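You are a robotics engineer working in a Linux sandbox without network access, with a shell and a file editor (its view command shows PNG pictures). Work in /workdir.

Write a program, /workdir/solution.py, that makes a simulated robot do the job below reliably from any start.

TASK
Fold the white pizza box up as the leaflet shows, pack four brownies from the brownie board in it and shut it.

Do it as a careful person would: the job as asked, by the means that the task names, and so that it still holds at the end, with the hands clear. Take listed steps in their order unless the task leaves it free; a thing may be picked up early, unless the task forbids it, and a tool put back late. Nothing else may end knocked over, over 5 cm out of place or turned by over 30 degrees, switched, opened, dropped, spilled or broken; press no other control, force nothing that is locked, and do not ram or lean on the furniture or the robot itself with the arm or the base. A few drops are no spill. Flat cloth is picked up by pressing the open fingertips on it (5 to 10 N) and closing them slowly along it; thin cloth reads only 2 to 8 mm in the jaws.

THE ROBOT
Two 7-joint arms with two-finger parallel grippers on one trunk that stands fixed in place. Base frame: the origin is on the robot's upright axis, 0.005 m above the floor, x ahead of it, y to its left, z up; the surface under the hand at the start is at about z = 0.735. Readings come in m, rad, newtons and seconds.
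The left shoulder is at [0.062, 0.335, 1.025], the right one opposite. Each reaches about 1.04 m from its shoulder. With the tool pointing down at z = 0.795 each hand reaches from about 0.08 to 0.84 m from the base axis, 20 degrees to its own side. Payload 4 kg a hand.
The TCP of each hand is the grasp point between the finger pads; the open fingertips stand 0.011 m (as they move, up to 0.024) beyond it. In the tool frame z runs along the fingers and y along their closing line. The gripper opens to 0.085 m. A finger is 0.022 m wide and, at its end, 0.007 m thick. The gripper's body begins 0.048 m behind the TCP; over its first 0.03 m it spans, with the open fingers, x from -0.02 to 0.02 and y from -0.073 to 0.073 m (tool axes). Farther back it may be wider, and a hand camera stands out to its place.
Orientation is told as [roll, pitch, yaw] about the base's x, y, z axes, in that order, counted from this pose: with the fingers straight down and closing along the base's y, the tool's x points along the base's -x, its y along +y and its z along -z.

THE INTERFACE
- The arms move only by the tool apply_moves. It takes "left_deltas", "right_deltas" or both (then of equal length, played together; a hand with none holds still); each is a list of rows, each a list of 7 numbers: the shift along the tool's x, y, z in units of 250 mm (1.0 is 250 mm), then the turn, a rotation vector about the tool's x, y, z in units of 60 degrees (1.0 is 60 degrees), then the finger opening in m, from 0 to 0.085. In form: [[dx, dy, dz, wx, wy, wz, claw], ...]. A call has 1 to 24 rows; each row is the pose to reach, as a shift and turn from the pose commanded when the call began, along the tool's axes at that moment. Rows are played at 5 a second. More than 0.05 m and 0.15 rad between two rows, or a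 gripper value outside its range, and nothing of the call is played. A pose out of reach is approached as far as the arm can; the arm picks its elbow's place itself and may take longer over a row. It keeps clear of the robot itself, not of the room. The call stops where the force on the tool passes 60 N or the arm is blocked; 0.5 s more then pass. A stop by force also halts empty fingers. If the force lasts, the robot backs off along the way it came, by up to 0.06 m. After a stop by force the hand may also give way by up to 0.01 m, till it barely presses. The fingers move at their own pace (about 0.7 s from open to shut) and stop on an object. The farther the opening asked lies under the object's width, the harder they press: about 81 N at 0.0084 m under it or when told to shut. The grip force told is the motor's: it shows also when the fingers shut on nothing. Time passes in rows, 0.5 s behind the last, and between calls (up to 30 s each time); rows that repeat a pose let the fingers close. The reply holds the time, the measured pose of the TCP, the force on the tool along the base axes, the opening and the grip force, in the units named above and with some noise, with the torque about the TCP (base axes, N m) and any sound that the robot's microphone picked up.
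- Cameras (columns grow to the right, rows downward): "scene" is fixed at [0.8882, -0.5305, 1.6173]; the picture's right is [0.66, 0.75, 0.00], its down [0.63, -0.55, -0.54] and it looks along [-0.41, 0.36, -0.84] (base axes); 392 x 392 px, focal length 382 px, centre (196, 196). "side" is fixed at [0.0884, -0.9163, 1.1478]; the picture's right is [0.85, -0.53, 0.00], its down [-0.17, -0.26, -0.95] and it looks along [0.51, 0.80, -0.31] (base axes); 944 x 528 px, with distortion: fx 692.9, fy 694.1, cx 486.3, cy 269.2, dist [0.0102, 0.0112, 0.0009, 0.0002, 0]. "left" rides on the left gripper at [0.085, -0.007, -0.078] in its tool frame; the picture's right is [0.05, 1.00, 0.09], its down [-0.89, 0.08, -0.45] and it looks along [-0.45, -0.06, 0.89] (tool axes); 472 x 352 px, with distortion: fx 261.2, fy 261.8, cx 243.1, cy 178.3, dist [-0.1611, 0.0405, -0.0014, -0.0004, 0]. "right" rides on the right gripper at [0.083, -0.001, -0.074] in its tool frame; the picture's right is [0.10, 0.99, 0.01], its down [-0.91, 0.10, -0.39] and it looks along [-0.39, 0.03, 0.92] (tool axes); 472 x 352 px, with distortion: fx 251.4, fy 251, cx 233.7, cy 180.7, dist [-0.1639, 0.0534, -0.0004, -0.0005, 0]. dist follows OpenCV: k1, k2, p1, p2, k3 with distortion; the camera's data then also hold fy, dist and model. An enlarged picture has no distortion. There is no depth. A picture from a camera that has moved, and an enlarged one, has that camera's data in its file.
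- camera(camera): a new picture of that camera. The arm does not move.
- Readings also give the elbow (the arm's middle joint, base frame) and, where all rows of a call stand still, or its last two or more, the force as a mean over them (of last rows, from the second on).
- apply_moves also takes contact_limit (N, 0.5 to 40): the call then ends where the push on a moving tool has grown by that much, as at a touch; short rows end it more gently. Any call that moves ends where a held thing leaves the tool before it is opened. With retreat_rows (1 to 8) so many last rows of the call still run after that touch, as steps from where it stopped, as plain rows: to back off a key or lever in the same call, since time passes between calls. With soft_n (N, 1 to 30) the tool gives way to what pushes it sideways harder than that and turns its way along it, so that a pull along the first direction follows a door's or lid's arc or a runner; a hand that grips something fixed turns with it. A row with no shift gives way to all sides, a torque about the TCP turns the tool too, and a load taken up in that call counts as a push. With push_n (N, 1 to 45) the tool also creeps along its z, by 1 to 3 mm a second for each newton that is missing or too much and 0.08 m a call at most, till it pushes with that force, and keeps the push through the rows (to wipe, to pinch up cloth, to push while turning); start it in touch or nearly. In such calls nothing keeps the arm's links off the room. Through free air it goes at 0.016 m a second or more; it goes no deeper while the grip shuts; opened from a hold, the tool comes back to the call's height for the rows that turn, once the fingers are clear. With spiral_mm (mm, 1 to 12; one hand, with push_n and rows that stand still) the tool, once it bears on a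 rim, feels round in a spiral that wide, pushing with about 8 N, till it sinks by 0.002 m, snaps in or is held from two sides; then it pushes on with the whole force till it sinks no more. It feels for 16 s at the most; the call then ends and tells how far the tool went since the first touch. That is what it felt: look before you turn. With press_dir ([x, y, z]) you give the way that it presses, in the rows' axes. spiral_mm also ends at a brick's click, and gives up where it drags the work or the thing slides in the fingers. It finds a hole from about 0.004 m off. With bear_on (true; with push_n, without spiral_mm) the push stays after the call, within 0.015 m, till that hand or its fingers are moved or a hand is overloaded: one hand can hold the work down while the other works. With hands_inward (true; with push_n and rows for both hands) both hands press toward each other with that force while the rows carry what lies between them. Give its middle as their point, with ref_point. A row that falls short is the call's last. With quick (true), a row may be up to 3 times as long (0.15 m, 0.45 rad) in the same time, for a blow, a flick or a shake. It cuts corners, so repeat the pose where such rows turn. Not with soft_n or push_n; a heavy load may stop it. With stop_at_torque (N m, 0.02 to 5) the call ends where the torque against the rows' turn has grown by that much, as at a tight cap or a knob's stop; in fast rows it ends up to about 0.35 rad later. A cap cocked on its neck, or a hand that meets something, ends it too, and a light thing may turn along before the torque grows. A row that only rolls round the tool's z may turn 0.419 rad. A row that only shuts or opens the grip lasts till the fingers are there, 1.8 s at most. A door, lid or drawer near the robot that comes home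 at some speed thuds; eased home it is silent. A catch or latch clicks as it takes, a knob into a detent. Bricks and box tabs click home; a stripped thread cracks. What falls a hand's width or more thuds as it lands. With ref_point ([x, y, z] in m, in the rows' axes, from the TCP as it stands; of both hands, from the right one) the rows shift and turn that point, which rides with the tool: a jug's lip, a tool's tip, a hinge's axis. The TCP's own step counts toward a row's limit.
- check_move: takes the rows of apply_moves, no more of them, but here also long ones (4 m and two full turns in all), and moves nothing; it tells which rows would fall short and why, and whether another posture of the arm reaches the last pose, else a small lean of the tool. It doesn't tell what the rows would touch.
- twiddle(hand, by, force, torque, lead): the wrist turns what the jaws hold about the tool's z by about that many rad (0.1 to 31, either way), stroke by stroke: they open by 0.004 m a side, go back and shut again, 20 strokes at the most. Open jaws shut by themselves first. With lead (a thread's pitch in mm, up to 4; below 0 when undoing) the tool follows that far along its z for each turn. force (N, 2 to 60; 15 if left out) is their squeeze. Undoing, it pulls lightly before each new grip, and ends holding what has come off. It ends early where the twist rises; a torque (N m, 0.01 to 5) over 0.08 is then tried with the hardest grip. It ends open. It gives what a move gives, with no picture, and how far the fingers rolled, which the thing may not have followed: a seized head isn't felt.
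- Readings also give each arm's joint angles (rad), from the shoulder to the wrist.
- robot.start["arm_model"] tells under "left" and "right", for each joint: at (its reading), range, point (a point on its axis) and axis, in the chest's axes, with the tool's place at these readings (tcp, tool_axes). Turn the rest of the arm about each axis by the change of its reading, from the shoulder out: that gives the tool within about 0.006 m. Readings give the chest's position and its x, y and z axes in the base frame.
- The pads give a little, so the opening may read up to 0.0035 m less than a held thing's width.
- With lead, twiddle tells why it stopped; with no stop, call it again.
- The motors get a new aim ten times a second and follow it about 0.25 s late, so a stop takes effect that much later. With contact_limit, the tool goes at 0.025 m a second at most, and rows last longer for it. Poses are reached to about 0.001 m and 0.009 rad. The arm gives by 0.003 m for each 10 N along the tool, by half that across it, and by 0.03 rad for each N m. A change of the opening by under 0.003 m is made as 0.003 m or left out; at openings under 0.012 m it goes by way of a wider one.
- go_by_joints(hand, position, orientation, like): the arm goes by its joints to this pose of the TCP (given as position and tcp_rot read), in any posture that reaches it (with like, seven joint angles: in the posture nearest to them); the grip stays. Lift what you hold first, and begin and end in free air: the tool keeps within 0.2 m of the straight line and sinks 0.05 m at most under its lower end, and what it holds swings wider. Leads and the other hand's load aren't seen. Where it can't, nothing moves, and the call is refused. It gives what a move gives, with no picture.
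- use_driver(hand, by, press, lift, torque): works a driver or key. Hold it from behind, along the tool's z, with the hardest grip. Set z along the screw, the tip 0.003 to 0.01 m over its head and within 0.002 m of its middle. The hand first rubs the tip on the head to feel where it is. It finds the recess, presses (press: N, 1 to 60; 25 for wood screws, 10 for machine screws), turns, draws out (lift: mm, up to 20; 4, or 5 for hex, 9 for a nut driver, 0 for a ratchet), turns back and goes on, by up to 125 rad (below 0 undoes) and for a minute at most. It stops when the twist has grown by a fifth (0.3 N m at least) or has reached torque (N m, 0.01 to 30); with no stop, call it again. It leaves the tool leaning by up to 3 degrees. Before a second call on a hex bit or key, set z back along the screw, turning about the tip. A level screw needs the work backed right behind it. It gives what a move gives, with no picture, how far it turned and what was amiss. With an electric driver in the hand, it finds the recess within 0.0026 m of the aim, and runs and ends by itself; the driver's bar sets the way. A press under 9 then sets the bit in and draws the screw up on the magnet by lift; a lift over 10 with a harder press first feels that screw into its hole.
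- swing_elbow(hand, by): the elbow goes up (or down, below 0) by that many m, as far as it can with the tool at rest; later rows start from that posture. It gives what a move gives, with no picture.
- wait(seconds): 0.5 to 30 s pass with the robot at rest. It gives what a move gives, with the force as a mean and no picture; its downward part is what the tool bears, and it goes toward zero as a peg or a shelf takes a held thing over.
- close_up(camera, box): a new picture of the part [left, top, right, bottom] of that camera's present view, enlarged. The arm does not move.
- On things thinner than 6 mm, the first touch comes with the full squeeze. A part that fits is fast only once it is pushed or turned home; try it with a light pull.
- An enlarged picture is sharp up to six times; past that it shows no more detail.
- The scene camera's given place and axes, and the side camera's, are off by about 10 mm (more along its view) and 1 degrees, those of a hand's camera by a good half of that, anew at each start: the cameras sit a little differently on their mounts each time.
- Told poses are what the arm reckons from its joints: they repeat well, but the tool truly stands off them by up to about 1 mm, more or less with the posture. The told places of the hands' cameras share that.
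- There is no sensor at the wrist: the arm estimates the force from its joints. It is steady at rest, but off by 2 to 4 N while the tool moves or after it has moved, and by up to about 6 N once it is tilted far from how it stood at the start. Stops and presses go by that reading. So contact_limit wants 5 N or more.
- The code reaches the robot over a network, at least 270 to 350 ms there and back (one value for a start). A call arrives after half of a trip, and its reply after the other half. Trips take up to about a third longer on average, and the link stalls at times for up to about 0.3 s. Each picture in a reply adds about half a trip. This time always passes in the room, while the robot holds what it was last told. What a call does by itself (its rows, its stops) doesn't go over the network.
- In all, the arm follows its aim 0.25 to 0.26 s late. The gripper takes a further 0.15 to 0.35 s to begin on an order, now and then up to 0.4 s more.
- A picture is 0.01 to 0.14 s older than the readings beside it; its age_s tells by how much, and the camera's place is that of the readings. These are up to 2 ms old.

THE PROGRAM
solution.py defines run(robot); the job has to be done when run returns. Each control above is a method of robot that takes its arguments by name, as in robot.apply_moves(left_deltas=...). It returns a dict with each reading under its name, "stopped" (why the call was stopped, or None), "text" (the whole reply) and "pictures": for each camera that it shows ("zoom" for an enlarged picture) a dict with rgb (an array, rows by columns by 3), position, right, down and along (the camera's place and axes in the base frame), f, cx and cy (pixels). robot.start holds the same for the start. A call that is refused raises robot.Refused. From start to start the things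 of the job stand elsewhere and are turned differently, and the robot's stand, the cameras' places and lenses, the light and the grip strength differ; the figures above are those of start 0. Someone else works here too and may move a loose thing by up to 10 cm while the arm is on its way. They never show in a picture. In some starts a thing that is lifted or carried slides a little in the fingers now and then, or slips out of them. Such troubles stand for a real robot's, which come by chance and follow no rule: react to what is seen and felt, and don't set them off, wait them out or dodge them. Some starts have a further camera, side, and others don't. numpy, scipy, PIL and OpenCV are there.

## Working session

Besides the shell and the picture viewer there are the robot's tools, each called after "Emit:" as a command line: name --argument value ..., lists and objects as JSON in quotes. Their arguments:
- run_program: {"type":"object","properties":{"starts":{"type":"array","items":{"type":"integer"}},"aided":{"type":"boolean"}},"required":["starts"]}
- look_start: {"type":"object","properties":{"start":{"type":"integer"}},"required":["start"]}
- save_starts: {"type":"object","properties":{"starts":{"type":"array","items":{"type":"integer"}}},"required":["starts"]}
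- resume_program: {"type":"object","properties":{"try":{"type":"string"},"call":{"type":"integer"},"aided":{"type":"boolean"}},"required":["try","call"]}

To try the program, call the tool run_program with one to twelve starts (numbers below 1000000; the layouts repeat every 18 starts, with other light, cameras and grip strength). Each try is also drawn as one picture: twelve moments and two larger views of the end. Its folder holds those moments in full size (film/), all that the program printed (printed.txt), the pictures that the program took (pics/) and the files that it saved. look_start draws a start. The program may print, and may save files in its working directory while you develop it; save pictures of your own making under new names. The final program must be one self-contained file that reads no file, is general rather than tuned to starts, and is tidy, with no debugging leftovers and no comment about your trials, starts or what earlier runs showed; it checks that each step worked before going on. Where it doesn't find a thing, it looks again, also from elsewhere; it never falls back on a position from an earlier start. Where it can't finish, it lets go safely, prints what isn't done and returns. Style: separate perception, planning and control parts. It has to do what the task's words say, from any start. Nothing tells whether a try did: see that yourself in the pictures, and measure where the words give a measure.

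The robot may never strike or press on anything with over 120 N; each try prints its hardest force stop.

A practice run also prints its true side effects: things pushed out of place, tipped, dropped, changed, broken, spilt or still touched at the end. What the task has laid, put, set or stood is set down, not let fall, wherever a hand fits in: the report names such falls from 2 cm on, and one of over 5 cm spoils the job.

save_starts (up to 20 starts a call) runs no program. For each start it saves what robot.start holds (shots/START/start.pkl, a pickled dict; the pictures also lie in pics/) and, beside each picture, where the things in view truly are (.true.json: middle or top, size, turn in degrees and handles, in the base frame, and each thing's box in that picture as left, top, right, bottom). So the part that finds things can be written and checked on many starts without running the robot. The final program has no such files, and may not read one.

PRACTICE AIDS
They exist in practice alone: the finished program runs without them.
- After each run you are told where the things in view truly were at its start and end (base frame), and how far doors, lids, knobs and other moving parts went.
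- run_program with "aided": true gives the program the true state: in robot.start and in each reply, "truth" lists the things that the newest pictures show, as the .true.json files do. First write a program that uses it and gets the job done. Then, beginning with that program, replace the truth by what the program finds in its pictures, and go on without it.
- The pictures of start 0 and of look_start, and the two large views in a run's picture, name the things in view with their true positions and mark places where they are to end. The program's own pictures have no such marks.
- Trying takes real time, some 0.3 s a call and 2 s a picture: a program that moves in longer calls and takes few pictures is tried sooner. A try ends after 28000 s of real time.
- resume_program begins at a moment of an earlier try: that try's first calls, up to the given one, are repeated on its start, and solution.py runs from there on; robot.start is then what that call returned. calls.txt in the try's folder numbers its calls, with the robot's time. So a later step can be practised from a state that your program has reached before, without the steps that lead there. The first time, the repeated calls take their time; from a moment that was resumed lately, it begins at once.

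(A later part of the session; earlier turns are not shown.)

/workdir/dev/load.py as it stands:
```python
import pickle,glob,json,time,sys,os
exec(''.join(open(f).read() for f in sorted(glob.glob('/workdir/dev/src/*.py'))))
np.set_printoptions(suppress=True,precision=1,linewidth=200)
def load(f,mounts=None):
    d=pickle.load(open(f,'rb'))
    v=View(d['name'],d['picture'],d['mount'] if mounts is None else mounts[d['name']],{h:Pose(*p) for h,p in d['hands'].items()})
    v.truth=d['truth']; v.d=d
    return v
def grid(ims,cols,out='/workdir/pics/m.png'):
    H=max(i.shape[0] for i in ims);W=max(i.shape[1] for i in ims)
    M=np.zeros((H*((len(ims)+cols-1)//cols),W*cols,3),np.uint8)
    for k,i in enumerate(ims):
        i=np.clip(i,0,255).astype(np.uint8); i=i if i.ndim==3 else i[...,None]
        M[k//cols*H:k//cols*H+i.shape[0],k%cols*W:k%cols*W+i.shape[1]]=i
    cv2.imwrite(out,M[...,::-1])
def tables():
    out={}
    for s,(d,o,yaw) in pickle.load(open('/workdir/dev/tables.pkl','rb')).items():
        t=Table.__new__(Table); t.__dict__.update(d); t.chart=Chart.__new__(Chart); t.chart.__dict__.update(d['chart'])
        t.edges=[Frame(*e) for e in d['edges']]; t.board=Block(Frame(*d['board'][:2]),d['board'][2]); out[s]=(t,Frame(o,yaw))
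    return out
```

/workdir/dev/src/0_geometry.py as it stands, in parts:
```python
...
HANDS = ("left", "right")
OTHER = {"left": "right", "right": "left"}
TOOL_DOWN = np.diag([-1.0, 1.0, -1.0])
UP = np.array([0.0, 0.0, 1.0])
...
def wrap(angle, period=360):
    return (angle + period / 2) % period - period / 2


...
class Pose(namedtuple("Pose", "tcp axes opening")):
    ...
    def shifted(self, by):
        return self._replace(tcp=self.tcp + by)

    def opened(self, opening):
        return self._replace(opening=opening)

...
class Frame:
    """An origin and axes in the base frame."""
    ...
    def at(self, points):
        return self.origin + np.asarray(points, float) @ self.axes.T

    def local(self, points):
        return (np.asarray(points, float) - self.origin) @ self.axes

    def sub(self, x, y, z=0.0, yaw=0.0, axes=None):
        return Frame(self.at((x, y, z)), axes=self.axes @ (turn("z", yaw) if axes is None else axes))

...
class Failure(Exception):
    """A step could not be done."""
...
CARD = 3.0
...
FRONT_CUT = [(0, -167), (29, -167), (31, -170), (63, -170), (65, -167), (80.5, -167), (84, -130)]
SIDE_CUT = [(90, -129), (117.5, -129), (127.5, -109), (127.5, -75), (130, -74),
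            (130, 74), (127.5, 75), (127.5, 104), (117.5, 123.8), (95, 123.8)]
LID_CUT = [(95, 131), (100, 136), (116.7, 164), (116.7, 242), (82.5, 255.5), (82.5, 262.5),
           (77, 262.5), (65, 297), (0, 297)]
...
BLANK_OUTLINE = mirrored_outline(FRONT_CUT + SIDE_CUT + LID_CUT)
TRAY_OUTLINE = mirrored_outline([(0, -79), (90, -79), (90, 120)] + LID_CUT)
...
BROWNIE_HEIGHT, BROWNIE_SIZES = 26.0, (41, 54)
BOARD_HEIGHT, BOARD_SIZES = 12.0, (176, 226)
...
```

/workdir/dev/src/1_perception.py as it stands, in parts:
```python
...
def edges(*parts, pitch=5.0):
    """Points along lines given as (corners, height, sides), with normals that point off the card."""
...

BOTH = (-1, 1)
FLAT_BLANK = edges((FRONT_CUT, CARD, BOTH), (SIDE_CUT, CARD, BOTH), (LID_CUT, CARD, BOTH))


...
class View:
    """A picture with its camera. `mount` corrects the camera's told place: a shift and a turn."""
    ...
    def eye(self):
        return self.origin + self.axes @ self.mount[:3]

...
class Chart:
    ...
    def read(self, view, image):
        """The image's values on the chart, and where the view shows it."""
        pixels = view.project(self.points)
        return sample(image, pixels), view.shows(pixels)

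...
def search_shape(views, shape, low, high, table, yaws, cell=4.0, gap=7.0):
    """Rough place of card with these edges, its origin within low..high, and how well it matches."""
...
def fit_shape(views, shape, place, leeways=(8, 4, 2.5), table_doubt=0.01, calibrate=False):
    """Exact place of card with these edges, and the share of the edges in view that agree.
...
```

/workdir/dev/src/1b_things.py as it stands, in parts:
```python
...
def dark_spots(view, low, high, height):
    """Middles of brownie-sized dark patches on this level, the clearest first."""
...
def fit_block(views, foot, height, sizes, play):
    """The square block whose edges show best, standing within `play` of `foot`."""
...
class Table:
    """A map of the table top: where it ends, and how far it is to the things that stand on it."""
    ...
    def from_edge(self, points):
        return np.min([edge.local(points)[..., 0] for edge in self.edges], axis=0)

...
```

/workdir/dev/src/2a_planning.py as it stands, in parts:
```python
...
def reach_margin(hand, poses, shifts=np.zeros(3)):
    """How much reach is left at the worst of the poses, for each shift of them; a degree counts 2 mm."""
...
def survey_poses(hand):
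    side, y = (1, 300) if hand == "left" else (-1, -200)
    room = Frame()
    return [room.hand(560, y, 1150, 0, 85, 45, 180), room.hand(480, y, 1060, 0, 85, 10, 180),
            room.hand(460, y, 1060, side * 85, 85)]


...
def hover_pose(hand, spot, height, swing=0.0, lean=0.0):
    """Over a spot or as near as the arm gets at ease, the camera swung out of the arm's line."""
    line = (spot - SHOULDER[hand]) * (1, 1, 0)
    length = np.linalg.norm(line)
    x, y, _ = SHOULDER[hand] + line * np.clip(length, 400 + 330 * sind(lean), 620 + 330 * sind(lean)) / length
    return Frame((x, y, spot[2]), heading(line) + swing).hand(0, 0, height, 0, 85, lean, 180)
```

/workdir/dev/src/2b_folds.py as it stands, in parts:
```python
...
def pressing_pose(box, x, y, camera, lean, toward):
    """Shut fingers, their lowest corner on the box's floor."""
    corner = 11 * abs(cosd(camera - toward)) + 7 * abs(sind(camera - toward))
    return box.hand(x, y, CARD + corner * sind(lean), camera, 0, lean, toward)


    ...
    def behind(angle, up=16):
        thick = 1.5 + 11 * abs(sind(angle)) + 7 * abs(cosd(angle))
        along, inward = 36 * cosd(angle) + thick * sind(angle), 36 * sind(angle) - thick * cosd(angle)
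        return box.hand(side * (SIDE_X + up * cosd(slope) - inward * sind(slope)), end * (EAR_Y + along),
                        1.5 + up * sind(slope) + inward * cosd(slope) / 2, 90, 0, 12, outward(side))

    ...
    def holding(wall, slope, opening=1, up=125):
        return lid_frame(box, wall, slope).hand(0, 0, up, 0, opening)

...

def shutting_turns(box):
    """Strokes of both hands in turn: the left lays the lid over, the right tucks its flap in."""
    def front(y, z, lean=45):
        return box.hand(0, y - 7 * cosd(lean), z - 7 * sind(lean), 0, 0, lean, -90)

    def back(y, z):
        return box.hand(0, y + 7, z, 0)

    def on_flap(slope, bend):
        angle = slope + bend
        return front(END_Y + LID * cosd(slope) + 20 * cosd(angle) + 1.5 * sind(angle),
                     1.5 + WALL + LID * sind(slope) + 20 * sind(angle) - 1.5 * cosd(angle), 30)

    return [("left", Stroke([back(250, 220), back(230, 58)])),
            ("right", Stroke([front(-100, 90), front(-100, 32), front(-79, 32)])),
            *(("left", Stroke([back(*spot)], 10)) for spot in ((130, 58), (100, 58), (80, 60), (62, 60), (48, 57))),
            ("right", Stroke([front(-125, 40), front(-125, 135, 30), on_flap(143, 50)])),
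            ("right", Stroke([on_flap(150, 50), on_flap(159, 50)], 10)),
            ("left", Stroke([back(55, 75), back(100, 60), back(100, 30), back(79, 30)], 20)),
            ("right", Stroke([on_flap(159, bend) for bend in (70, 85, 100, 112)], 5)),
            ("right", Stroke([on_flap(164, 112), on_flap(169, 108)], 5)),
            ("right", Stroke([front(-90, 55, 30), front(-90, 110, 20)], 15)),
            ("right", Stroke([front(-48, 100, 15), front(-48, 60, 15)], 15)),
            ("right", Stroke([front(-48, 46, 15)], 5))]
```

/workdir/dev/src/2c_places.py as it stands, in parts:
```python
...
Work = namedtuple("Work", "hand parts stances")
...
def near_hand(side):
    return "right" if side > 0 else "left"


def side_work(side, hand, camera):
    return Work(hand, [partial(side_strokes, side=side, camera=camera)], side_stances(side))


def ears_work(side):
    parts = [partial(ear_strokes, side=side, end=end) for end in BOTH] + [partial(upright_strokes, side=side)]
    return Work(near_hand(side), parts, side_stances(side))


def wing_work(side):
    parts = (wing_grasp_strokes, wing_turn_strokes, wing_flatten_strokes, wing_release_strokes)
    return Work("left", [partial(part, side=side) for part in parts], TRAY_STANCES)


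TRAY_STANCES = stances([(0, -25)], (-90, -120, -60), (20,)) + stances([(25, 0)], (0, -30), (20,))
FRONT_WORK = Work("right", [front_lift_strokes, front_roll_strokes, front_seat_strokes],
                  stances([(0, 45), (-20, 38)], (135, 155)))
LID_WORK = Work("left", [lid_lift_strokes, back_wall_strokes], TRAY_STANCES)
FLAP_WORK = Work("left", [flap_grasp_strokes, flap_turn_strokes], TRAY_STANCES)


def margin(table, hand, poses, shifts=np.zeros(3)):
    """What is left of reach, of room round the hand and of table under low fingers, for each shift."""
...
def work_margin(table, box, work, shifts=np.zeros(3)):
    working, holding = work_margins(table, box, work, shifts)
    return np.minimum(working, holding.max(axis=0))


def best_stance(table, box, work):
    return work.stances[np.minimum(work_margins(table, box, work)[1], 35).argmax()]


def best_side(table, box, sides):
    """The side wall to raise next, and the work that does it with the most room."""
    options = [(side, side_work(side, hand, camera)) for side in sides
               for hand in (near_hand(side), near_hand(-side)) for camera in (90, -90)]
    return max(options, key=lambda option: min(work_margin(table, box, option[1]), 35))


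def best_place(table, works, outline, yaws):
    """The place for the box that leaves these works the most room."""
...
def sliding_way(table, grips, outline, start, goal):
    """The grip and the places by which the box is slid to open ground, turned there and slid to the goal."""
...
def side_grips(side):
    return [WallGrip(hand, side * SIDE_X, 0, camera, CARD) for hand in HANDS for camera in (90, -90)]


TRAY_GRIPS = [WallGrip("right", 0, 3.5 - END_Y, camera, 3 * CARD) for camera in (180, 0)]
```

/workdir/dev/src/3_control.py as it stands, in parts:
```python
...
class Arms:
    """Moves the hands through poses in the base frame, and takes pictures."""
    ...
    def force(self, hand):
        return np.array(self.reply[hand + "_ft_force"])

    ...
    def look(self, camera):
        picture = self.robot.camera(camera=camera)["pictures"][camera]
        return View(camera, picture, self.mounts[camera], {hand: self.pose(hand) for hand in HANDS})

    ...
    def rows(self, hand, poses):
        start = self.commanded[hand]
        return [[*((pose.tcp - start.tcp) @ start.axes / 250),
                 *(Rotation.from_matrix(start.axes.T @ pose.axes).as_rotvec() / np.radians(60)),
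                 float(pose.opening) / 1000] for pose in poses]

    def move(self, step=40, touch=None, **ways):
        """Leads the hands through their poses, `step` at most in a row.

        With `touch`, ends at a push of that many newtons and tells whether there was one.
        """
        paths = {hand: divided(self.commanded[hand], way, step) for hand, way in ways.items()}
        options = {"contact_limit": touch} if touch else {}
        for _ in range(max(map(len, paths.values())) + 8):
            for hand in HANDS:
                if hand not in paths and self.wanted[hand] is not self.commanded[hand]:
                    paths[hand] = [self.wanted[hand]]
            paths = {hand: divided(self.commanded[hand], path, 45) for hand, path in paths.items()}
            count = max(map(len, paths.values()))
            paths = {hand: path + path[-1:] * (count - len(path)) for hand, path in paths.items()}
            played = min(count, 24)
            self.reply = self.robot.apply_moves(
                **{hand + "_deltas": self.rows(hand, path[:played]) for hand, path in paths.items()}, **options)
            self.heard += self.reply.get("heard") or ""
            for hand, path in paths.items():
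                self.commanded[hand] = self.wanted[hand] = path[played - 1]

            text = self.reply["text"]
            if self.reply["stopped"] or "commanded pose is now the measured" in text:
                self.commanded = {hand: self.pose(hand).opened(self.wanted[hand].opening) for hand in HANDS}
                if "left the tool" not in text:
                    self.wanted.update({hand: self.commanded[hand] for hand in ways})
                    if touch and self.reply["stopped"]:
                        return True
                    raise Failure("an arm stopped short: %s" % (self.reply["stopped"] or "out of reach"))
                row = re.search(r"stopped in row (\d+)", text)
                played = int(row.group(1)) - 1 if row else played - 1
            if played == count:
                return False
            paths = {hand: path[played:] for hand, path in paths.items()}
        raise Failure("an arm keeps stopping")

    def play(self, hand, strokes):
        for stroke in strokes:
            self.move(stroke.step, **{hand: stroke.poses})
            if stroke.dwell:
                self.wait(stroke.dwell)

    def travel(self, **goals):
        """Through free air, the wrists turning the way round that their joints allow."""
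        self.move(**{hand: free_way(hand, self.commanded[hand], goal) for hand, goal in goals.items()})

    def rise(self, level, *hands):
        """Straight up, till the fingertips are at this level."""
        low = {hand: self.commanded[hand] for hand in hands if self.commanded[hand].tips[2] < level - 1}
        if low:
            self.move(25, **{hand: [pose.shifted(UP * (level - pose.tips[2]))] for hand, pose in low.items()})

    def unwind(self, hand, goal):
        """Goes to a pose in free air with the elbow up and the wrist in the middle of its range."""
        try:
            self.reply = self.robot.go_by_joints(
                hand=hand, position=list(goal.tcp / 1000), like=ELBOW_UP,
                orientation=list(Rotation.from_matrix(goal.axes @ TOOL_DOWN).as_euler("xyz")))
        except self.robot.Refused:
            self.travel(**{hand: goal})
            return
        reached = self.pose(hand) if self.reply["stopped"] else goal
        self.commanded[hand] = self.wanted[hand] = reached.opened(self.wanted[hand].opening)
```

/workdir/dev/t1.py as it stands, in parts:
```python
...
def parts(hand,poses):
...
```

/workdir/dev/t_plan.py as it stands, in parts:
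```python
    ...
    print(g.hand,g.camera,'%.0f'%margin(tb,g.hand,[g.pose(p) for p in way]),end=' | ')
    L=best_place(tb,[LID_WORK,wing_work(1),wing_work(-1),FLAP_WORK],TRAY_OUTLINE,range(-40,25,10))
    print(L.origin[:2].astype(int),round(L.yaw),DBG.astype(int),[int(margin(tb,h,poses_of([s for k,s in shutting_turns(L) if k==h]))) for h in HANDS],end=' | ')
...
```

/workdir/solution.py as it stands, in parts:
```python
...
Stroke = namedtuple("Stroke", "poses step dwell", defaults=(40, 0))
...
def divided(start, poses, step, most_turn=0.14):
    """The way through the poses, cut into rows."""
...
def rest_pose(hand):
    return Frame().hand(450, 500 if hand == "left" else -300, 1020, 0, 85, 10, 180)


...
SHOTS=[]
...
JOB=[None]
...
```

```bash
cd /workdir; python3 - <<'E'
p='/workdir/dev/src/3_control.py'; s=open(p).read()
a=s.index('    def move('); b=s.index('    def play(')
s=s[:a]+'''    def move(self, step=40, touch=None, **ways):
        """Leads the hands through their poses, `step` at most in a row.

        With `touch`, ends at a push of that many newtons and tells whether there was one.
        """
        paths = {hand: divided(self.commanded[hand], way, step) for hand, way in ways.items()}
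        options = {"contact_limit": touch} if touch else {}
        for _ in range(max(map(len, paths.values())) + 8):
            for hand in HANDS:
                if hand not in paths and self.wanted[hand] is not self.commanded[hand]:
                    paths[hand] = [self.wanted[hand]]
            paths = {hand: divided(self.commanded[hand], path, 45) for hand, path in paths.items()}
            count = max(map(len, paths.values()))
            paths = {hand: path + path[-1:] * (count - len(path)) for hand, path in paths.items()}
            played = self.send({hand: path[:24] for hand, path in paths.items()}, options)
            if self.reply["stopped"] and "left the tool" not in self.reply["text"]:
                self.wanted.update({hand: self.commanded[hand] for hand in (ways if touch else HANDS)})
                if touch:
                    return True
                raise Failure("an arm was stopped: %s" % self.reply["stopped"])
            if played == count:
                return False
            paths = {hand: path[played:] for hand, path in paths.items()}
        raise Failure("an arm keeps stopping")

    def send(self, paths, options):
        """Plays one call, keeps track of the commanded poses and tells how many rows are behind."""
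        self.reply = self.robot.apply_moves(
            **{hand + "_deltas": self.rows(hand, path) for hand, path in paths.items()}, **options)
        self.heard += self.reply.get("heard") or ""
        stop = re.search(r"stopped in row (\\d+)", self.reply["text"])
        shortfalls = re.findall(r"(left|right) hand out of reach.*?row (\\d+)", self.reply["text"])
        played = min([len(path) for path in paths.values()] + [int(row) for _, row in shortfalls])
        for hand, path in paths.items():
            self.commanded[hand] = self.wanted[hand] = path[played - 1]
        if stop or self.reply["stopped"]:
            self.commanded = {hand: self.pose(hand).opened(self.wanted[hand].opening) for hand in HANDS}
            return (int(stop.group(1)) if stop else played) - 1
        for hand, _ in shortfalls:
            aim = self.wanted[hand]
            self.commanded[hand] = self.wanted[hand] = self.pose(hand).opened(aim.opening)
            if len(divided(self.commanded[hand], [aim], 15, 0.2)) > 1:
                raise Failure("the %s hand can't reach its place" % hand)
        return played

'''+s[b:]
s=s.replace('''    def unwind(''','''    def press(self, hand, pose, force):
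        """Pushes straight down on what lies under the fingertips in this pose."""
        self.move(**{hand: [pose.shifted(6 * UP)]})
        unloaded = self.force(hand)
        give = 0.3 * np.eye(3) + 0.15 * np.outer(pose.axes[:, 2], pose.axes[:, 2])
        missing = 0.4 * force * UP
        for _ in range(4):
            pose = pose.shifted(-give @ missing)
            self.move(5, **{hand: [pose]})
            missing = force * UP - (self.force(hand) - unloaded)
            if np.linalg.norm(missing) < 4:
                break
        if missing[2] > force / 2:
            raise Failure("the %s hand finds nothing to press on" % hand)

    def unwind(''')
open(p,'w').write(s)

p='/workdir/dev/src/2c_places.py'; s=open(p).read()
s=s.replace('''FLAP_WORK = Work("left", [flap_grasp_strokes, flap_turn_strokes], TRAY_STANCES)
''','''FLAP_WORK = Work("left", [flap_grasp_strokes, flap_turn_strokes], TRAY_STANCES)
SHUTTING_WORK = Work("right", [lambda box: [stroke for hand, stroke in shutting_turns(box) if hand == "right"]], [])
PACKING_WORK = Work("right", [partial(laying_strokes, berth=berth, opening=40) for berth in BERTHS], [])
''')
s=s.replace("    return np.minimum(working, holding.max(axis=0))","    return np.minimum(working, holding.max(axis=0)) if work.stances else working")
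open(p,'w').write(s)

p='/workdir/dev/src/2b_folds.py'; s=open(p).read()
s=s.replace('''def shutting_turns(''','''BERTHS = [(-36, 31), (36, 31), (-36, -25), (36, -25)]
GRIP_HEIGHT = 4.0


def brownie_pose(place, height, opening):
    """The fingers astride a brownie's place, closing along its x."""
    return place.hand(0, 2, GRIP_HEIGHT + height, 90, opening, 8, -90)


def laying_strokes(box, berth, opening):
    place = box.sub(*berth, CARD)
    return [Stroke([brownie_pose(place, height, opening) for height in (60, 12)], 20),
            Stroke([brownie_pose(place, 0.5, opening)], 5)]


def shutting_turns(''')
open(p,'w').write(s)

p='/workdir/dev/src/1_perception.py'; s=open(p).read()
s=s.replace('''BOTH = (-1, 1)
FLAT_BLANK = edges((FRONT_CUT, CARD, BOTH), (SIDE_CUT, CARD, BOTH), (LID_CUT, CARD, BOTH))
''','''FLAT_PARTS = {"front": (FRONT_CUT, CARD, BOTH), "lid": (LID_CUT, CARD, BOTH),
              -1: (SIDE_CUT, CARD, [-1]), 1: (SIDE_CUT, CARD, [1])}
FLAT_BLANK = edges(*FLAT_PARTS.values())
''')
open(p,'w').write(s)
p='/workdir/dev/src/0_geometry.py'; s=open(p).read()
s=s.replace('''TOOL_DOWN = np''','''BOTH = (-1, 1)
TOOL_DOWN = np''')
open(p,'w').write(s)
E
cat > dev/src/4_job.py <<'E'

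# -------------------------------------------------------------------------- the job

HOLDING_FORCE = 36.0
SEARCH_AREA = ((250, -300), (800, 500))


class Job:
    def __init__(self, robot):
        self.arms = Arms(robot)
        self.box = self.table = None
        self.marks = dict(FLAT_PARTS)
        self.headroom = {"left": 110, "right": 110}

    # Looking

    def survey(self):
        """Finds the blank, corrects the cameras' mounts by it and maps the table."""
        arms, views = self.arms, []
        for hand in HANDS:
            arms.unwind(hand, survey_poses(hand)[1])
        for left, right in zip(*map(survey_poses, HANDS)):
            arms.travel(left=left, right=right)
            views += [arms.look(hand) for hand in HANDS]
        rough, _ = search_shape(views, FLAT_BLANK, *SEARCH_AREA, 740, range(-180, 180, 3))
        self.box, _ = fit_shape(views, FLAT_BLANK, rough, (20, 12, 6, 3), 10, True)
        for hand in HANDS:
            for height, swing, lean in ((170, 80, 0), (260, 0, 25), (170, -80, 0)):
                arms.travel(**{hand: hover_pose(hand, self.box.at((0, 40, 0)), height, swing, lean),
                               OTHER[hand]: rest_pose(OTHER[hand])})
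                views.append(arms.look(hand))
        self.box, agreement = fit_shape(views, FLAT_BLANK, self.box, (12, 6, 3), 10, True)
        if agreement < 0.6:
            raise Failure("the flat box isn't found")
        self.table = Table(views, self.box)
        self.table.board = find_board(views[2:6], self.table)

    def locate(self):
        """Looks at the box with both hands."""
        shape = edges(*self.marks.values())
        spot = self.box.at(shape.points.mean(axis=0) * (1, 1, 0))
        self.approach(**{hand: hover_pose(hand, spot + (0, aside, 0), 230, 0, 15)
                         for hand, aside in zip(HANDS, (110, -130))})
        self.views = [self.arms.look(hand) for hand in HANDS]
        self.box, self.agreement = fit_shape(self.views, shape, self.box, (12, 6, 3))

    # Common moves

    def clear(self, *hands):
        for hand in hands:
            self.arms.rise(self.box.origin[2] + self.headroom[hand], hand)

    def approach(self, **goals):
        """Brings hands over these poses, high enough to pass over the box."""
        self.clear(*goals)
        heights = {hand: self.box.local(goal.tips)[2] for hand, goal in goals.items()}
        self.arms.travel(**{hand: goal.shifted(UP * max(self.headroom[hand] - heights[hand], 0))
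                            for hand, goal in goals.items()})

    def feel_table(self):
        pose = self.box.hand(0, 0, CARD, -self.box.yaw)
        self.approach(left=pose, right=rest_pose("right"))
        self.arms.press("left", pose, 14)
        self.box = self.box.sub(0, 0, self.box.local(self.arms.pose("left").tips)[2] - CARD + PAD_GIVE)

    def begin(self, work):
        """One hand holds the box down, the other is ready over its first pose."""
        holder = OTHER[work.hand]
        pose = pressing_pose(self.box, *best_stance(self.table, self.box, work))
        self.approach(**{work.hand: work.parts[0](self.box)[0].poses[0], holder: pose})
        self.arms.press(holder, pose, HOLDING_FORCE)

    def do(self, work):
        self.begin(work)
        for part in work.parts:
            self.arms.play(work.hand, part(self.box))
        self.clear(work.hand)

    def slide(self, grips, outline, goal):
        grip, places = sliding_way(self.table, grips, outline, self.box, goal)
        hand = grip.hand
        self.approach(**{hand: grip.pose(self.box, 26), OTHER[hand]: rest_pose(OTHER[hand])})
        self.arms.move(**{hand: [grip.pose(self.box, 26)]})
        self.arms.move(**{hand: [grip.pose(self.box)] * 4})
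        if abs(self.arms.pose(hand).opening - grip.thickness) > 2:
            raise Failure("the wall isn't in the fingers")
        self.arms.move(20, **{hand: [grip.pose(place, height=19) for place in places] + [grip.pose(goal)]})
        self.arms.move(**{hand: [grip.pose(goal, 26)] * 4})
        self.box = goal
        self.clear(hand)

    # The leaflet's steps

    def fold_sides(self):
        first, work = best_side(self.table, self.box, BOTH)
        self.do(work)
        del self.marks[first]
        self.locate()
        works = [side_work(-first, near_hand(-first), 90), ears_work(-first), ears_work(first)]
        self.slide(side_grips(first), BLANK_OUTLINE,
                   best_place(self.table, works + [FRONT_WORK], BLANK_OUTLINE, range(-125, -60, 10)))
        self.locate()
        self.do(works[0])
        del self.marks[-first]
        for work in works[1:]:
            self.locate()
            self.do(work)

    def fold_front(self):
        self.locate()
        self.do(FRONT_WORK._replace(parts=FRONT_WORK.parts[:1]))
        del self.marks["front"]
        self.locate()
        self.arms.heard = ""
        self.do(FRONT_WORK._replace(parts=FRONT_WORK.parts[1:]))
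        self.locate()

    def raise_lid(self):
        works = [LID_WORK, wing_work(-1), wing_work(1), FLAP_WORK, PACKING_WORK, SHUTTING_WORK]
        self.slide(TRAY_GRIPS, TRAY_OUTLINE, best_place(self.table, works, TRAY_OUTLINE, range(-40, 25, 10)))
        self.locate()
        self.do(LID_WORK)
        self.headroom["left"] = 230
E
cat >> dev/src/0_geometry.py <<'E'
PAD_GIVE = 0.5
E
cat >> dev/src/1b_things.py <<'E'


def find_board(views, table):
    """The board, looked for under the dark spots of the view that shows most of them."""
    top = table.chart.height + BOARD_HEIGHT + BROWNIE_HEIGHT
    spots = [dark_spots(view, (200, -650), (800, 600), top) for view in views]
    spots = max((found[table.from_edge(found) > 25][:4] for found in spots), key=len)
    if len(spots) < 3:
        raise Failure("the brownies aren't found")
    return fit_block(views, (*spots.mean(axis=0)[:2], table.chart.height), BOARD_HEIGHT, BOARD_SIZES, 45)
E
cat > dev/dbg.py <<'E'


import pickle,sys,traceback
np.set_printoptions(suppress=True,precision=1,linewidth=200)
def things(r):
    t=r.get('truth') or []
    return t['things'] if isinstance(t,dict) else t
SEEN={}; SHOTS=[]; JOB=[None]; TRUE={}; NCALL=[0]
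def log(*a):
    with open('log.txt','a') as f: print(*a,file=f)
def ang(r):
    o=[]
    for t in things(r):
        k=''.join(w[0] for w in t['name'][16:].split()).upper()
        if 'now' in t and abs(t['now']-SEEN.get(k,0))>=2.5: o.append(k+'=%d'%t['now']); SEEN[k]=t['now']
        if t['name']=='white pizza box': TRUE['box']=Frame(np.array(t['centre'])*1000-[0,0,1.5],t['yaw']); TRUE['tilt']=t['tilt']
    return ' '.join(sorted(o))
def err():
    j=JOB[0]
    if j.box is None or 'box' not in TRUE: return ''
    return 'e(%.1f %.1f %.1f %.1f)'%(*j.box.local(TRUE['box'].origin),wrap(TRUE['box'].yaw-j.box.yaw))+(' tilt%d'%TRUE['tilt'] if TRUE['tilt']>1 else '')
def _look(self,camera):
    r=self.robot.camera(camera=camera); picture=r['pictures'][camera]
    hands={h:self.pose(h) for h in HANDS}
    f=sys._getframe(1); names=[]
    while f and len(names)<8: names.append(f.f_code.co_name); f=f.f_back
    pickle.dump(dict(name=camera,picture=picture,hands={h:tuple(p) for h,p in hands.items()},truth=things(r),mount=self.mounts[camera].copy(),time=self.reply['time'],who=names,box=getattr(JOB[0],'box',None) and (JOB[0].box.origin,JOB[0].box.yaw)),open('v%03d.pkl'%len(SHOTS),'wb'))
    SHOTS.append(1); self.reply=dict(self.reply,truth=r.get('truth'))
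    return View(camera,picture,self.mounts[camera],hands)
Arms.look=_look
class Counted:
    def __init__(s,r): s.r=r; s.start=r.start; s.Refused=r.Refused
    def __getattr__(s,n):
        def call(**k):
            NCALL[0]+=1; r=getattr(s.r,n)(**k)
            notes=[l[:170] for l in r['text'].split('\n') if any(w in l for w in('stopped in','out of reach','leant'))]
            if notes or r.get('heard'): log('  ! c%d'%NCALL[0],*notes,r.get('heard') or '')
            return r
        return call
def traced(cls,name,extra=lambda s,*a,**k:''):
    f=getattr(cls,name)
    def g(s,*a,**k):
        r=f(s,*a,**k); A=JOB[0].arms; x=ang(A.reply)
        log('c%d t%d v%d %s'%(NCALL[0],A.reply['time'],len(SHOTS),name),extra(s,*a,**k),err(),x)
        return r
    setattr(cls,name,g)
def ints(v): return ','.join('%d'%round(x) for x in v)
place=lambda s,*a,**k:ints([*s.box.origin,s.box.yaw])
traced(Job,'survey',place); traced(Job,'feel_table'); traced(Job,'slide',place)
traced(Job,'locate',lambda s,*a,**k:'%.2f'%s.agreement)
traced(Arms,'play',lambda s,h,*a:'%s w%.1f F%s hold %s'%(h[0],s.pose(h).opening,ints(s.force(h)),ints(s.force(OTHER[h]))))
E
cat > dev/run_a.py <<'E'
def run(robot):
    j=JOB[0]=Job(Counted(robot))
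    try:
        j.survey(); j.feel_table(); j.fold_sides(); j.fold_front(); j.raise_lid()
        j.marks={'x':([(-80,-20),(80,-20)],45,[1])}; B=j.box; j.locate(); j.box=TRUE['box']
        for w in (wing_work(-1),wing_work(1),FLAP_WORK):
            j.do(w); j.locate(); j.box=TRUE['box']
    except Exception as e:
        print('FAILED',e); log(traceback.format_exc()[-600:])
E
cat > dev/build.sh <<'E'
#!/bin/bash
cd /workdir; cat $(ls dev/src/*.py | LC_ALL=C sort) "$@" > solution.py; python3 -m py_compile solution.py; rm -rf __pycache__
E
chmod +x dev/build.sh; dev/build.sh dev/dbg.py dev/run_a.py; python3 - <<'E'
exec(open('/workdir/dev/load.py').read())
for h in HANDS: print([int(reach_margin(h,[p])) for p in survey_poses(h)+[rest_pose(h)]])
E
sed -i 's/FLAP_WORK\],TRAY/FLAP_WORK,PACKING_WORK,SHUTTING_WORK],TRAY/' dev/t_plan.py; python3 dev/t_plan.py | cut -d'|' -f4,5
```

```text
[196, 144, 108, 120]
[215, 140, 105, 126]
 [460 200] -30 [ 68  25  44  45  70  83 503 127 172] [125, 57] | 180 123 4.1s
 [480 190] -20 [ 68  29  29  45  57  62 304  78  75] [129, 41] | 180 56 4.1s
 [460 210] -30 [ 68  23  39  40  61  31  96 157 233] [118, 10] | 180 48 4.0s
 [450 170] -30 [ 68  32  35  45  98  55 390  93 105] [125, 29] | 180 101 4.0s
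 [450 170] -30 [ 68  32  33  45  99  39 169  74  66] [127, 29] | 180 55 4.1s
 [470 210] -20 [ 68  35  30  45  48  74 367  79  77] [125, 67] | 180 60 4.0s
 [490 170] -20 [ 71  21  32  45  66 108 446  67  53] [131, 80] | 180 89 4.0s
 [450 170] -30 [ 68  32  34  45  98  55 464  62  43] [126, 29] | 180 101 4.0s
 [450 180] -30 [ 68  30  38  45  90  63 296 126 170] [123, 36] | 180 78 4.0s
 [450 170] -30 [ 68  31  37  45  98  39 168 141 202] [123, 29] | 180 77 4.0s
 [450 170] -30 [ 68  32  32  45  99  55 267  68  55] [128, 29] | 180 72 4.0s
 [460 200] -30 [ 68  25  45  45  69  52 247 115 149] [123, 42] | 180 71 4.0s
```

Emit:
run_program --starts '[0,1,5,13]' --aided true

```text
start 0: the program ran to its end; ended at 387 s after 188 calls; force stops 1, the hardest at 116 N; side effects: none; picture: runs/048_start0/film.png
truly, at the start (base frame, m): white pizza box middle [0.529, 0.042, 0.737], turned 9.0 degrees; brownie middle [0.517, -0.35, 0.76], turned 29.0 degrees; white pizza box inside top [0.529, 0.044, 0.738], turned 9.0 degrees; brownie middle [0.427, -0.301, 0.76], turned -126.0 degrees; brownie middle [0.353, -0.324, 0.76], turned -2.0 degrees; brownie middle [0.408, -0.396, 0.76], turned 85.0 degrees; white pizza box left side middle [0.422, 0.025, 0.737], turned to 0.0 degrees (shut 90.0, open 0.0); white pizza box left back ear middle [0.407, 0.121, 0.737], turned to 0.0 degrees (shut 90.0, open 0.0); white pizza box back wall middle [0.514, 0.139, 0.737], turned to -0.0 degrees (shut 90.0, open 0.0); white pizza box left front ear middle [0.439, -0.074, 0.737], turned to -0.0 degrees (shut 90.0, open 0.0); white pizza box front wall middle [0.545, -0.055, 0.737], turned to -0.0 degrees (shut 90.0, open 0.0); white pizza box wall top middle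 [0.549, -0.079, 0.737], turned to -0.0 degrees (shut 90.0, open 0.0); white pizza box left lid wing middle [0.401, 0.218, 0.737], turned to 0.0 degrees (shut 90.0, open 0.0); white pizza box lid middle [0.499, 0.231, 0.737], turned to 0.0 degrees (shut 90.0, open 0.0); white pizza box right side middle [0.636, 0.059, 0.737], turned to 0.0 degrees (shut 90.0, open 0.0); white pizza box inner wall middle [0.553, -0.103, 0.737], turned to 0.0 degrees (shut 90.0, open 0.0)
truly, at the end (base frame, m): white pizza box middle [0.459, 0.19, 0.737], turned -30.0 degrees; brownie middle [0.517, -0.35, 0.76], turned 29.0 degrees; white pizza box inside top [0.46, 0.192, 0.738], turned -30.0 degrees; brownie middle [0.427, -0.301, 0.76], turned -126.0 degrees; brownie middle [0.353, -0.324, 0.76], turned -2.0 degrees; brownie middle [0.408, -0.396, 0.76], turned 85.0 degrees; white pizza box wall top middle [0.422, 0.127, 0.78], turned to 81.2 degrees (shut 90.0, open 0.0); white pizza box inner wall middle [0.424, 0.13, 0.76], turned to 97.7 degrees (shut 90.0, open 0.0); white pizza box front wall middle [0.42, 0.124, 0.759], turned to 89.4 degrees (shut 90.0, open 0.0); white pizza box right front ear middle [0.474, 0.097, 0.759], turned to 89.5 degrees (shut 90.0, open 0.0); white pizza box left front ear middle [0.37, 0.157, 0.759], turned to 89.5 degrees (shut 90.0, open 0.0); white pizza box right side middle [0.534, 0.147, 0.759], turned to 88.7 degrees (shut 90.0, open 0.0); white pizza box left side middle [0.384, 0.234, 0.759], turned to 88.7 degrees (shut 90.0, open 0.0); white pizza box right back ear middle [0.549, 0.221, 0.759], turned to 92.6 degrees (shut 90.0, open 0.0); white pizza box left back ear middle [0.441, 0.284, 0.759], turned to 92.4 degrees (shut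 90.0, open 0.0); white pizza box back wall middle [0.508, 0.275, 0.737], turned to -0.0 degrees (shut 90.0, open 0.0)
truly, parts that move: white pizza box left side turns from 90 (shut) to 0 (open) degrees: 0 at the start, 0 to 142.1 on the way, 88.7 at the end; white pizza box left back ear turns from 90 (shut) to 0 (open) degrees: 0 at the start, -17 to 171.9 on the way, 92.4 at the end; white pizza box back wall turns from 90 (shut) to 0 (open) degrees: -0 at the start, -0.3 to 0.1 on the way, -0 at the end; white pizza box left front ear turns from 90 (shut) to 0 (open) degrees: -0 at the start, -17 to 172 on the way, 89.5 at the end; white pizza box front wall turns from 90 (shut) to 0 (open) degrees: -0 at the start, -0 to 91 on the way, 89.4 at the end; white pizza box wall top turns from 90 (shut) to 0 (open) degrees: -0 at the start, -0 to 98.4 on the way, 81.2 at the end; white pizza box left lid wing turns from 90 (shut) to 0 (open) degrees: 0 at the start, 0 to 0.2 on the way, 0.2 at the end; white pizza box lid turns from 90 (shut) to 0 (open) degrees: 0 at the start, 0 to 0.1 on the way, -0 at the end
FAILED an arm was stopped: stopped in row 4 (left hand): the force on the tool passed its limit at 116 N (the readings are from after the stop); the commanded pose is now the measured one

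start 1: the program ran to its end; ended at 569 s after 269 calls; force stops 0; side effects: none; picture: runs/048_start1/film.png
truly, at the start (base frame, m): white pizza box middle [0.596, 0.148, 0.742], turned -106.0 degrees; brownie middle [0.547, -0.199, 0.765], turned -112.0 degrees; white pizza box inside top [0.598, 0.147, 0.743], turned -106.0 degrees; brownie middle [0.508, -0.282, 0.765], turned -115.0 degrees; brownie middle [0.492, -0.153, 0.765], turned 117.0 degrees; brownie middle [0.406, -0.209, 0.765], turned 57.0 degrees; brownie board middle [0.494, -0.2, 0.746], turned -39.0 degrees; white pizza box front wall middle [0.501, 0.174, 0.742], turned to -0.0 degrees (shut 90.0, open 0.0); white pizza box wall top middle [0.477, 0.181, 0.742], turned to -0.0 degrees (shut 90.0, open 0.0); white pizza box inner wall middle [0.454, 0.188, 0.742], turned to 0.0 degrees (shut 90.0, open 0.0); white pizza box left front ear middle [0.529, 0.279, 0.742], turned to -0.0 degrees (shut 90.0, open 0.0); white pizza box right front ear middle [0.47, 0.071, 0.742], turned to -0.0 degrees (shut 90.0, open 0.0); white pizza box left side middle [0.625, 0.252, 0.742], turned to 0.0 degrees (shut 90.0, open 0.0); white pizza box right side middle [0.567, 0.044, 0.742], turned to 0.0 degrees (shut 90.0, open 0.0); white pizza box back wall middle [0.691, 0.121, 0.742], turned to -0.0 degrees (shut 90.0, open 0.0); white pizza box left back ear middle [0.719, 0.225, 0.742], turned to 0.0 degrees (shut 90.0, open 0.0)
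truly, at the end (base frame, m): white pizza box middle [0.474, 0.193, 0.742], turned -20.0 degrees; brownie middle [0.547, -0.199, 0.765], turned -112.0 degrees; white pizza box inside top [0.475, 0.195, 0.743], turned -20.0 degrees; brownie middle [0.508, -0.282, 0.765], turned -115.0 degrees; brownie middle [0.492, -0.153, 0.765], turned 117.0 degrees; brownie middle [0.406, -0.209, 0.765], turned 57.0 degrees; white pizza box wall top middle [0.448, 0.124, 0.785], turned to 81.0 degrees (shut 90.0, open 0.0); white pizza box right back ear middle [0.558, 0.239, 0.764], turned to 92.3 degrees (shut 90.0, open 0.0); white pizza box right front ear middle [0.505, 0.104, 0.764], turned to 89.5 degrees (shut 90.0, open 0.0); white pizza box front wall middle [0.447, 0.121, 0.764], turned to 89.4 degrees (shut 90.0, open 0.0); white pizza box inner wall middle [0.45, 0.128, 0.765], turned to 97.9 degrees (shut 90.0, open 0.0); white pizza box left back ear middle [0.44, 0.283, 0.764], turned to 92.2 degrees (shut 90.0, open 0.0); white pizza box back wall middle [0.508, 0.285, 0.742], turned to -0.0 degrees (shut 90.0, open 0.0); white pizza box right side middle [0.556, 0.163, 0.764], turned to 88.6 degrees (shut 90.0, open 0.0); white pizza box left front ear middle [0.392, 0.145, 0.764], turned to 89.5 degrees (shut 90.0, open 0.0); white pizza box lid middle [0.54, 0.373, 0.742], turned to -0.0 degrees (shut 90.0, open 0.0)
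truly, parts that move: white pizza box front wall turns from 90 (shut) to 0 (open) degrees: -0 at the start, -0 to 90.7 on the way, 89.4 at the end; white pizza box wall top turns from 90 (shut) to 0 (open) degrees: -0 at the start, -0 to 98.5 on the way, 81 at the end; white pizza box inner wall turns from 90 (shut) to 0 (open) degrees: 0 at the start, 0 to 108.6 on the way, 97.9 at the end; white pizza box left front ear turns from 90 (shut) to 0 (open) degrees: -0 at the start, -20 to 165.4 on the way, 89.5 at the end; white pizza box right front ear turns from 90 (shut) to 0 (open) degrees: -0 at the start, -11.1 to 171.2 on the way, 89.5 at the end; white pizza box left side turns from 90 (shut) to 0 (open) degrees: 0 at the start, 0 to 143.1 on the way, 88.6 at the end; white pizza box right side turns from 90 (shut) to 0 (open) degrees: 0 at the start, 0 to 139.6 on the way, 88.6 at the end; white pizza box back wall turns from 90 (shut) to 0 (open) degrees: -0 at the start, -0.1 to 0.3 on the way, -0 at the end

start 5: the program ran to its end; ended at 565 s after 272 calls; force stops 0; side effects: none; picture: runs/048_start5/film.png
truly, at the start (base frame, m): white pizza box middle [0.391, 0.291, 0.751], turned -24.0 degrees; brownie middle [0.407, -0.175, 0.775], turned -176.0 degrees; white pizza box inside top [0.391, 0.293, 0.752], turned -24.0 degrees; brownie middle [0.46, -0.02, 0.775], turned -162.0 degrees; brownie middle [0.385, -0.031, 0.775], turned -108.0 degrees; brownie middle [0.5, -0.12, 0.775], turned -112.0 degrees; white pizza box right side middle [0.489, 0.247, 0.751], turned to 0.0 degrees (shut 90.0, open 0.0); brownie board middle [0.446, -0.091, 0.755], turned 107.0 degrees; white pizza box right front ear middle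 [0.449, 0.156, 0.751], turned to -0.0 degrees (shut 90.0, open 0.0); white pizza box right back ear middle [0.529, 0.337, 0.751], turned to 0.0 degrees (shut 90.0, open 0.0); white pizza box front wall middle [0.351, 0.201, 0.751], turned to -0.0 degrees (shut 90.0, open 0.0); white pizza box wall top middle [0.341, 0.178, 0.751], turned to -0.0 degrees (shut 90.0, open 0.0); white pizza box back wall middle [0.43, 0.381, 0.751], turned to -0.0 degrees (shut 90.0, open 0.0); white pizza box inner wall middle [0.331, 0.156, 0.751], turned to 0.0 degrees (shut 90.0, open 0.0); white pizza box right lid wing middle [0.559, 0.429, 0.751], turned to 0.0 degrees (shut 90.0, open 0.0); white pizza box left side middle [0.292, 0.335, 0.751], turned to 0.0 degrees (shut 90.0, open 0.0)
truly, at the end (base frame, m): white pizza box middle [0.455, 0.208, 0.751], turned -30.0 degrees; brownie middle [0.407, -0.175, 0.775], turned -176.0 degrees; white pizza box inside top [0.456, 0.209, 0.752], turned -30.0 degrees; brownie middle [0.46, -0.02, 0.775], turned -162.0 degrees; brownie middle [0.385, -0.031, 0.775], turned -108.0 degrees; brownie middle [0.5, -0.12, 0.775], turned -112.0 degrees; white pizza box lid flap middle [0.529, 0.337, 0.926], turned to 46.8 degrees (shut 90.0, open 0.0); white pizza box right lid wing middle [0.585, 0.271, 0.85], turned to 92.6 degrees (shut 90.0, open 0.0); white pizza box lid middle [0.522, 0.324, 0.843], turned to 37.6 degrees (shut 90.0, open 0.0); white pizza box left lid wing middle [0.443, 0.353, 0.85], turned to 86.8 degrees (shut 90.0, open 0.0); white pizza box wall top middle [0.418, 0.144, 0.794], turned to 81.4 degrees (shut 90.0, open 0.0); white pizza box right front ear middle [0.47, 0.114, 0.773], turned to 89.5 degrees (shut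 90.0, open 0.0); white pizza box right back ear middle [0.545, 0.239, 0.773], turned to 92.3 degrees (shut 90.0, open 0.0); white pizza box back wall middle [0.502, 0.289, 0.763], turned to 34.1 degrees (shut 90.0, open 0.0); white pizza box front wall middle [0.416, 0.141, 0.772], turned to 89.4 degrees (shut 90.0, open 0.0); white pizza box inner wall middle [0.42, 0.147, 0.773], turned to 97.6 degrees (shut 90.0, open 0.0)
truly, parts that move: white pizza box right side turns from 90 (shut) to 0 (open) degrees: 0 at the start, 0 to 137.7 on the way, 88.6 at the end; white pizza box right front ear turns from 90 (shut) to 0 (open) degrees: -0 at the start, -6.9 to 172 on the way, 89.5 at the end; white pizza box right back ear turns from 90 (shut) to 0 (open) degrees: 0 at the start, -6.9 to 171.9 on the way, 92.3 at the end; white pizza box front wall turns from 90 (shut) to 0 (open) degrees: -0 at the start, -0 to 90.8 on the way, 89.4 at the end; white pizza box wall top turns from 90 (shut) to 0 (open) degrees: -0 at the start, -0 to 98.6 on the way, 81.4 at the end; white pizza box back wall turns from 90 (shut) to 0 (open) degrees: -0 at the start, -0.3 to 88.5 on the way, 34.1 at the end; white pizza box inner wall turns from 90 (shut) to 0 (open) degrees: 0 at the start, 0 to 108.9 on the way, 97.6 at the end; white pizza box right lid wing turns from 90 (shut) to 0 (open) degrees: 0 at the start, 0 to 172 on the way, 92.6 at the end

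start 13: the program ran to its end; ended at 595 s after 268 calls; force stops 0; side effects: none; picture: runs/048_start13/film.png
truly, at the start (base frame, m): white pizza box middle [0.486, 0.247, 0.748], turned 47.0 degrees; brownie middle [0.544, -0.138, 0.772], turned -22.0 degrees; white pizza box inside top [0.484, 0.249, 0.75], turned 47.0 degrees; brownie middle [0.463, -0.122, 0.772], turned 82.0 degrees; brownie middle [0.471, -0.252, 0.772], turned -83.0 degrees; brownie middle [0.578, -0.21, 0.772], turned -54.0 degrees; brownie board middle [0.516, -0.183, 0.753], turned 3.0 degrees; white pizza box front wall middle [0.558, 0.181, 0.748], turned to -0.0 degrees (shut 90.0, open 0.0); white pizza box wall top middle [0.576, 0.164, 0.748], turned to -0.0 degrees (shut 90.0, open 0.0); white pizza box left side middle [0.412, 0.168, 0.748], turned to 0.0 degrees (shut 90.0, open 0.0); white pizza box left front ear middle [0.486, 0.1, 0.748], turned to -0.0 degrees (shut 90.0, open 0.0); white pizza box inner wall middle [0.594, 0.147, 0.748], turned to 0.0 degrees (shut 90.0, open 0.0); white pizza box right side middle [0.559, 0.327, 0.748], turned to 0.0 degrees (shut 90.0, open 0.0); white pizza box back wall middle [0.414, 0.314, 0.748], turned to -0.0 degrees (shut 90.0, open 0.0); white pizza box right front ear middle [0.633, 0.258, 0.748], turned to -0.0 degrees (shut 90.0, open 0.0); white pizza box left back ear middle [0.341, 0.235, 0.748], turned to 0.0 degrees (shut 90.0, open 0.0)
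truly, at the end (base frame, m): white pizza box middle [0.446, 0.175, 0.748], turned -30.0 degrees; brownie middle [0.544, -0.138, 0.772], turned -22.0 degrees; white pizza box inside top [0.447, 0.176, 0.75], turned -30.0 degrees; brownie middle [0.463, -0.122, 0.772], turned 82.0 degrees; brownie middle [0.471, -0.252, 0.772], turned -83.0 degrees; brownie middle [0.578, -0.21, 0.772], turned -54.0 degrees; white pizza box lid flap middle [0.518, 0.299, 0.923], turned to 46.9 degrees (shut 90.0, open 0.0); white pizza box right lid wing middle [0.577, 0.235, 0.847], turned to 85.0 degrees (shut 90.0, open 0.0); white pizza box lid middle [0.512, 0.29, 0.839], turned to 42.5 degrees (shut 90.0, open 0.0); white pizza box left lid wing middle [0.433, 0.318, 0.847], turned to 88.9 degrees (shut 90.0, open 0.0); white pizza box wall top middle [0.409, 0.111, 0.792], turned to 81.1 degrees (shut 90.0, open 0.0); white pizza box right back ear middle [0.536, 0.206, 0.77], turned to 92.6 degrees (shut 90.0, open 0.0); white pizza box right front ear middle [0.461, 0.081, 0.77], turned to 89.5 degrees (shut 90.0, open 0.0); white pizza box back wall middle [0.493, 0.257, 0.759], turned to 31.5 degrees (shut 90.0, open 0.0); white pizza box front wall middle [0.407, 0.108, 0.77], turned to 89.4 degrees (shut 90.0, open 0.0); white pizza box inner wall middle [0.411, 0.114, 0.771], turned to 97.8 degrees (shut 90.0, open 0.0)
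truly, parts that move: white pizza box front wall turns from 90 (shut) to 0 (open) degrees: -0 at the start, -0 to 90.8 on the way, 89.4 at the end; white pizza box wall top turns from 90 (shut) to 0 (open) degrees: -0 at the start, -0 to 98.6 on the way, 81.1 at the end; white pizza box left side turns from 90 (shut) to 0 (open) degrees: 0 at the start, 0 to 139.9 on the way, 88.6 at the end; white pizza box left front ear turns from 90 (shut) to 0 (open) degrees: -0 at the start, -11.7 to 167.8 on the way, 89.5 at the end; white pizza box inner wall turns from 90 (shut) to 0 (open) degrees: 0 at the start, 0 to 108 on the way, 97.8 at the end; white pizza box right side turns from 90 (shut) to 0 (open) degrees: 0 at the start, 0 to 139.7 on the way, 88.6 at the end; white pizza box back wall turns from 90 (shut) to 0 (open) degrees: -0 at the start, -0.2 to 82.7 on the way, 31.5 at the end; white pizza box right front ear turns from 90 (shut) to 0 (open) degrees: -0 at the start, -11.2 to 171.7 on the way, 89.5 at the end
```

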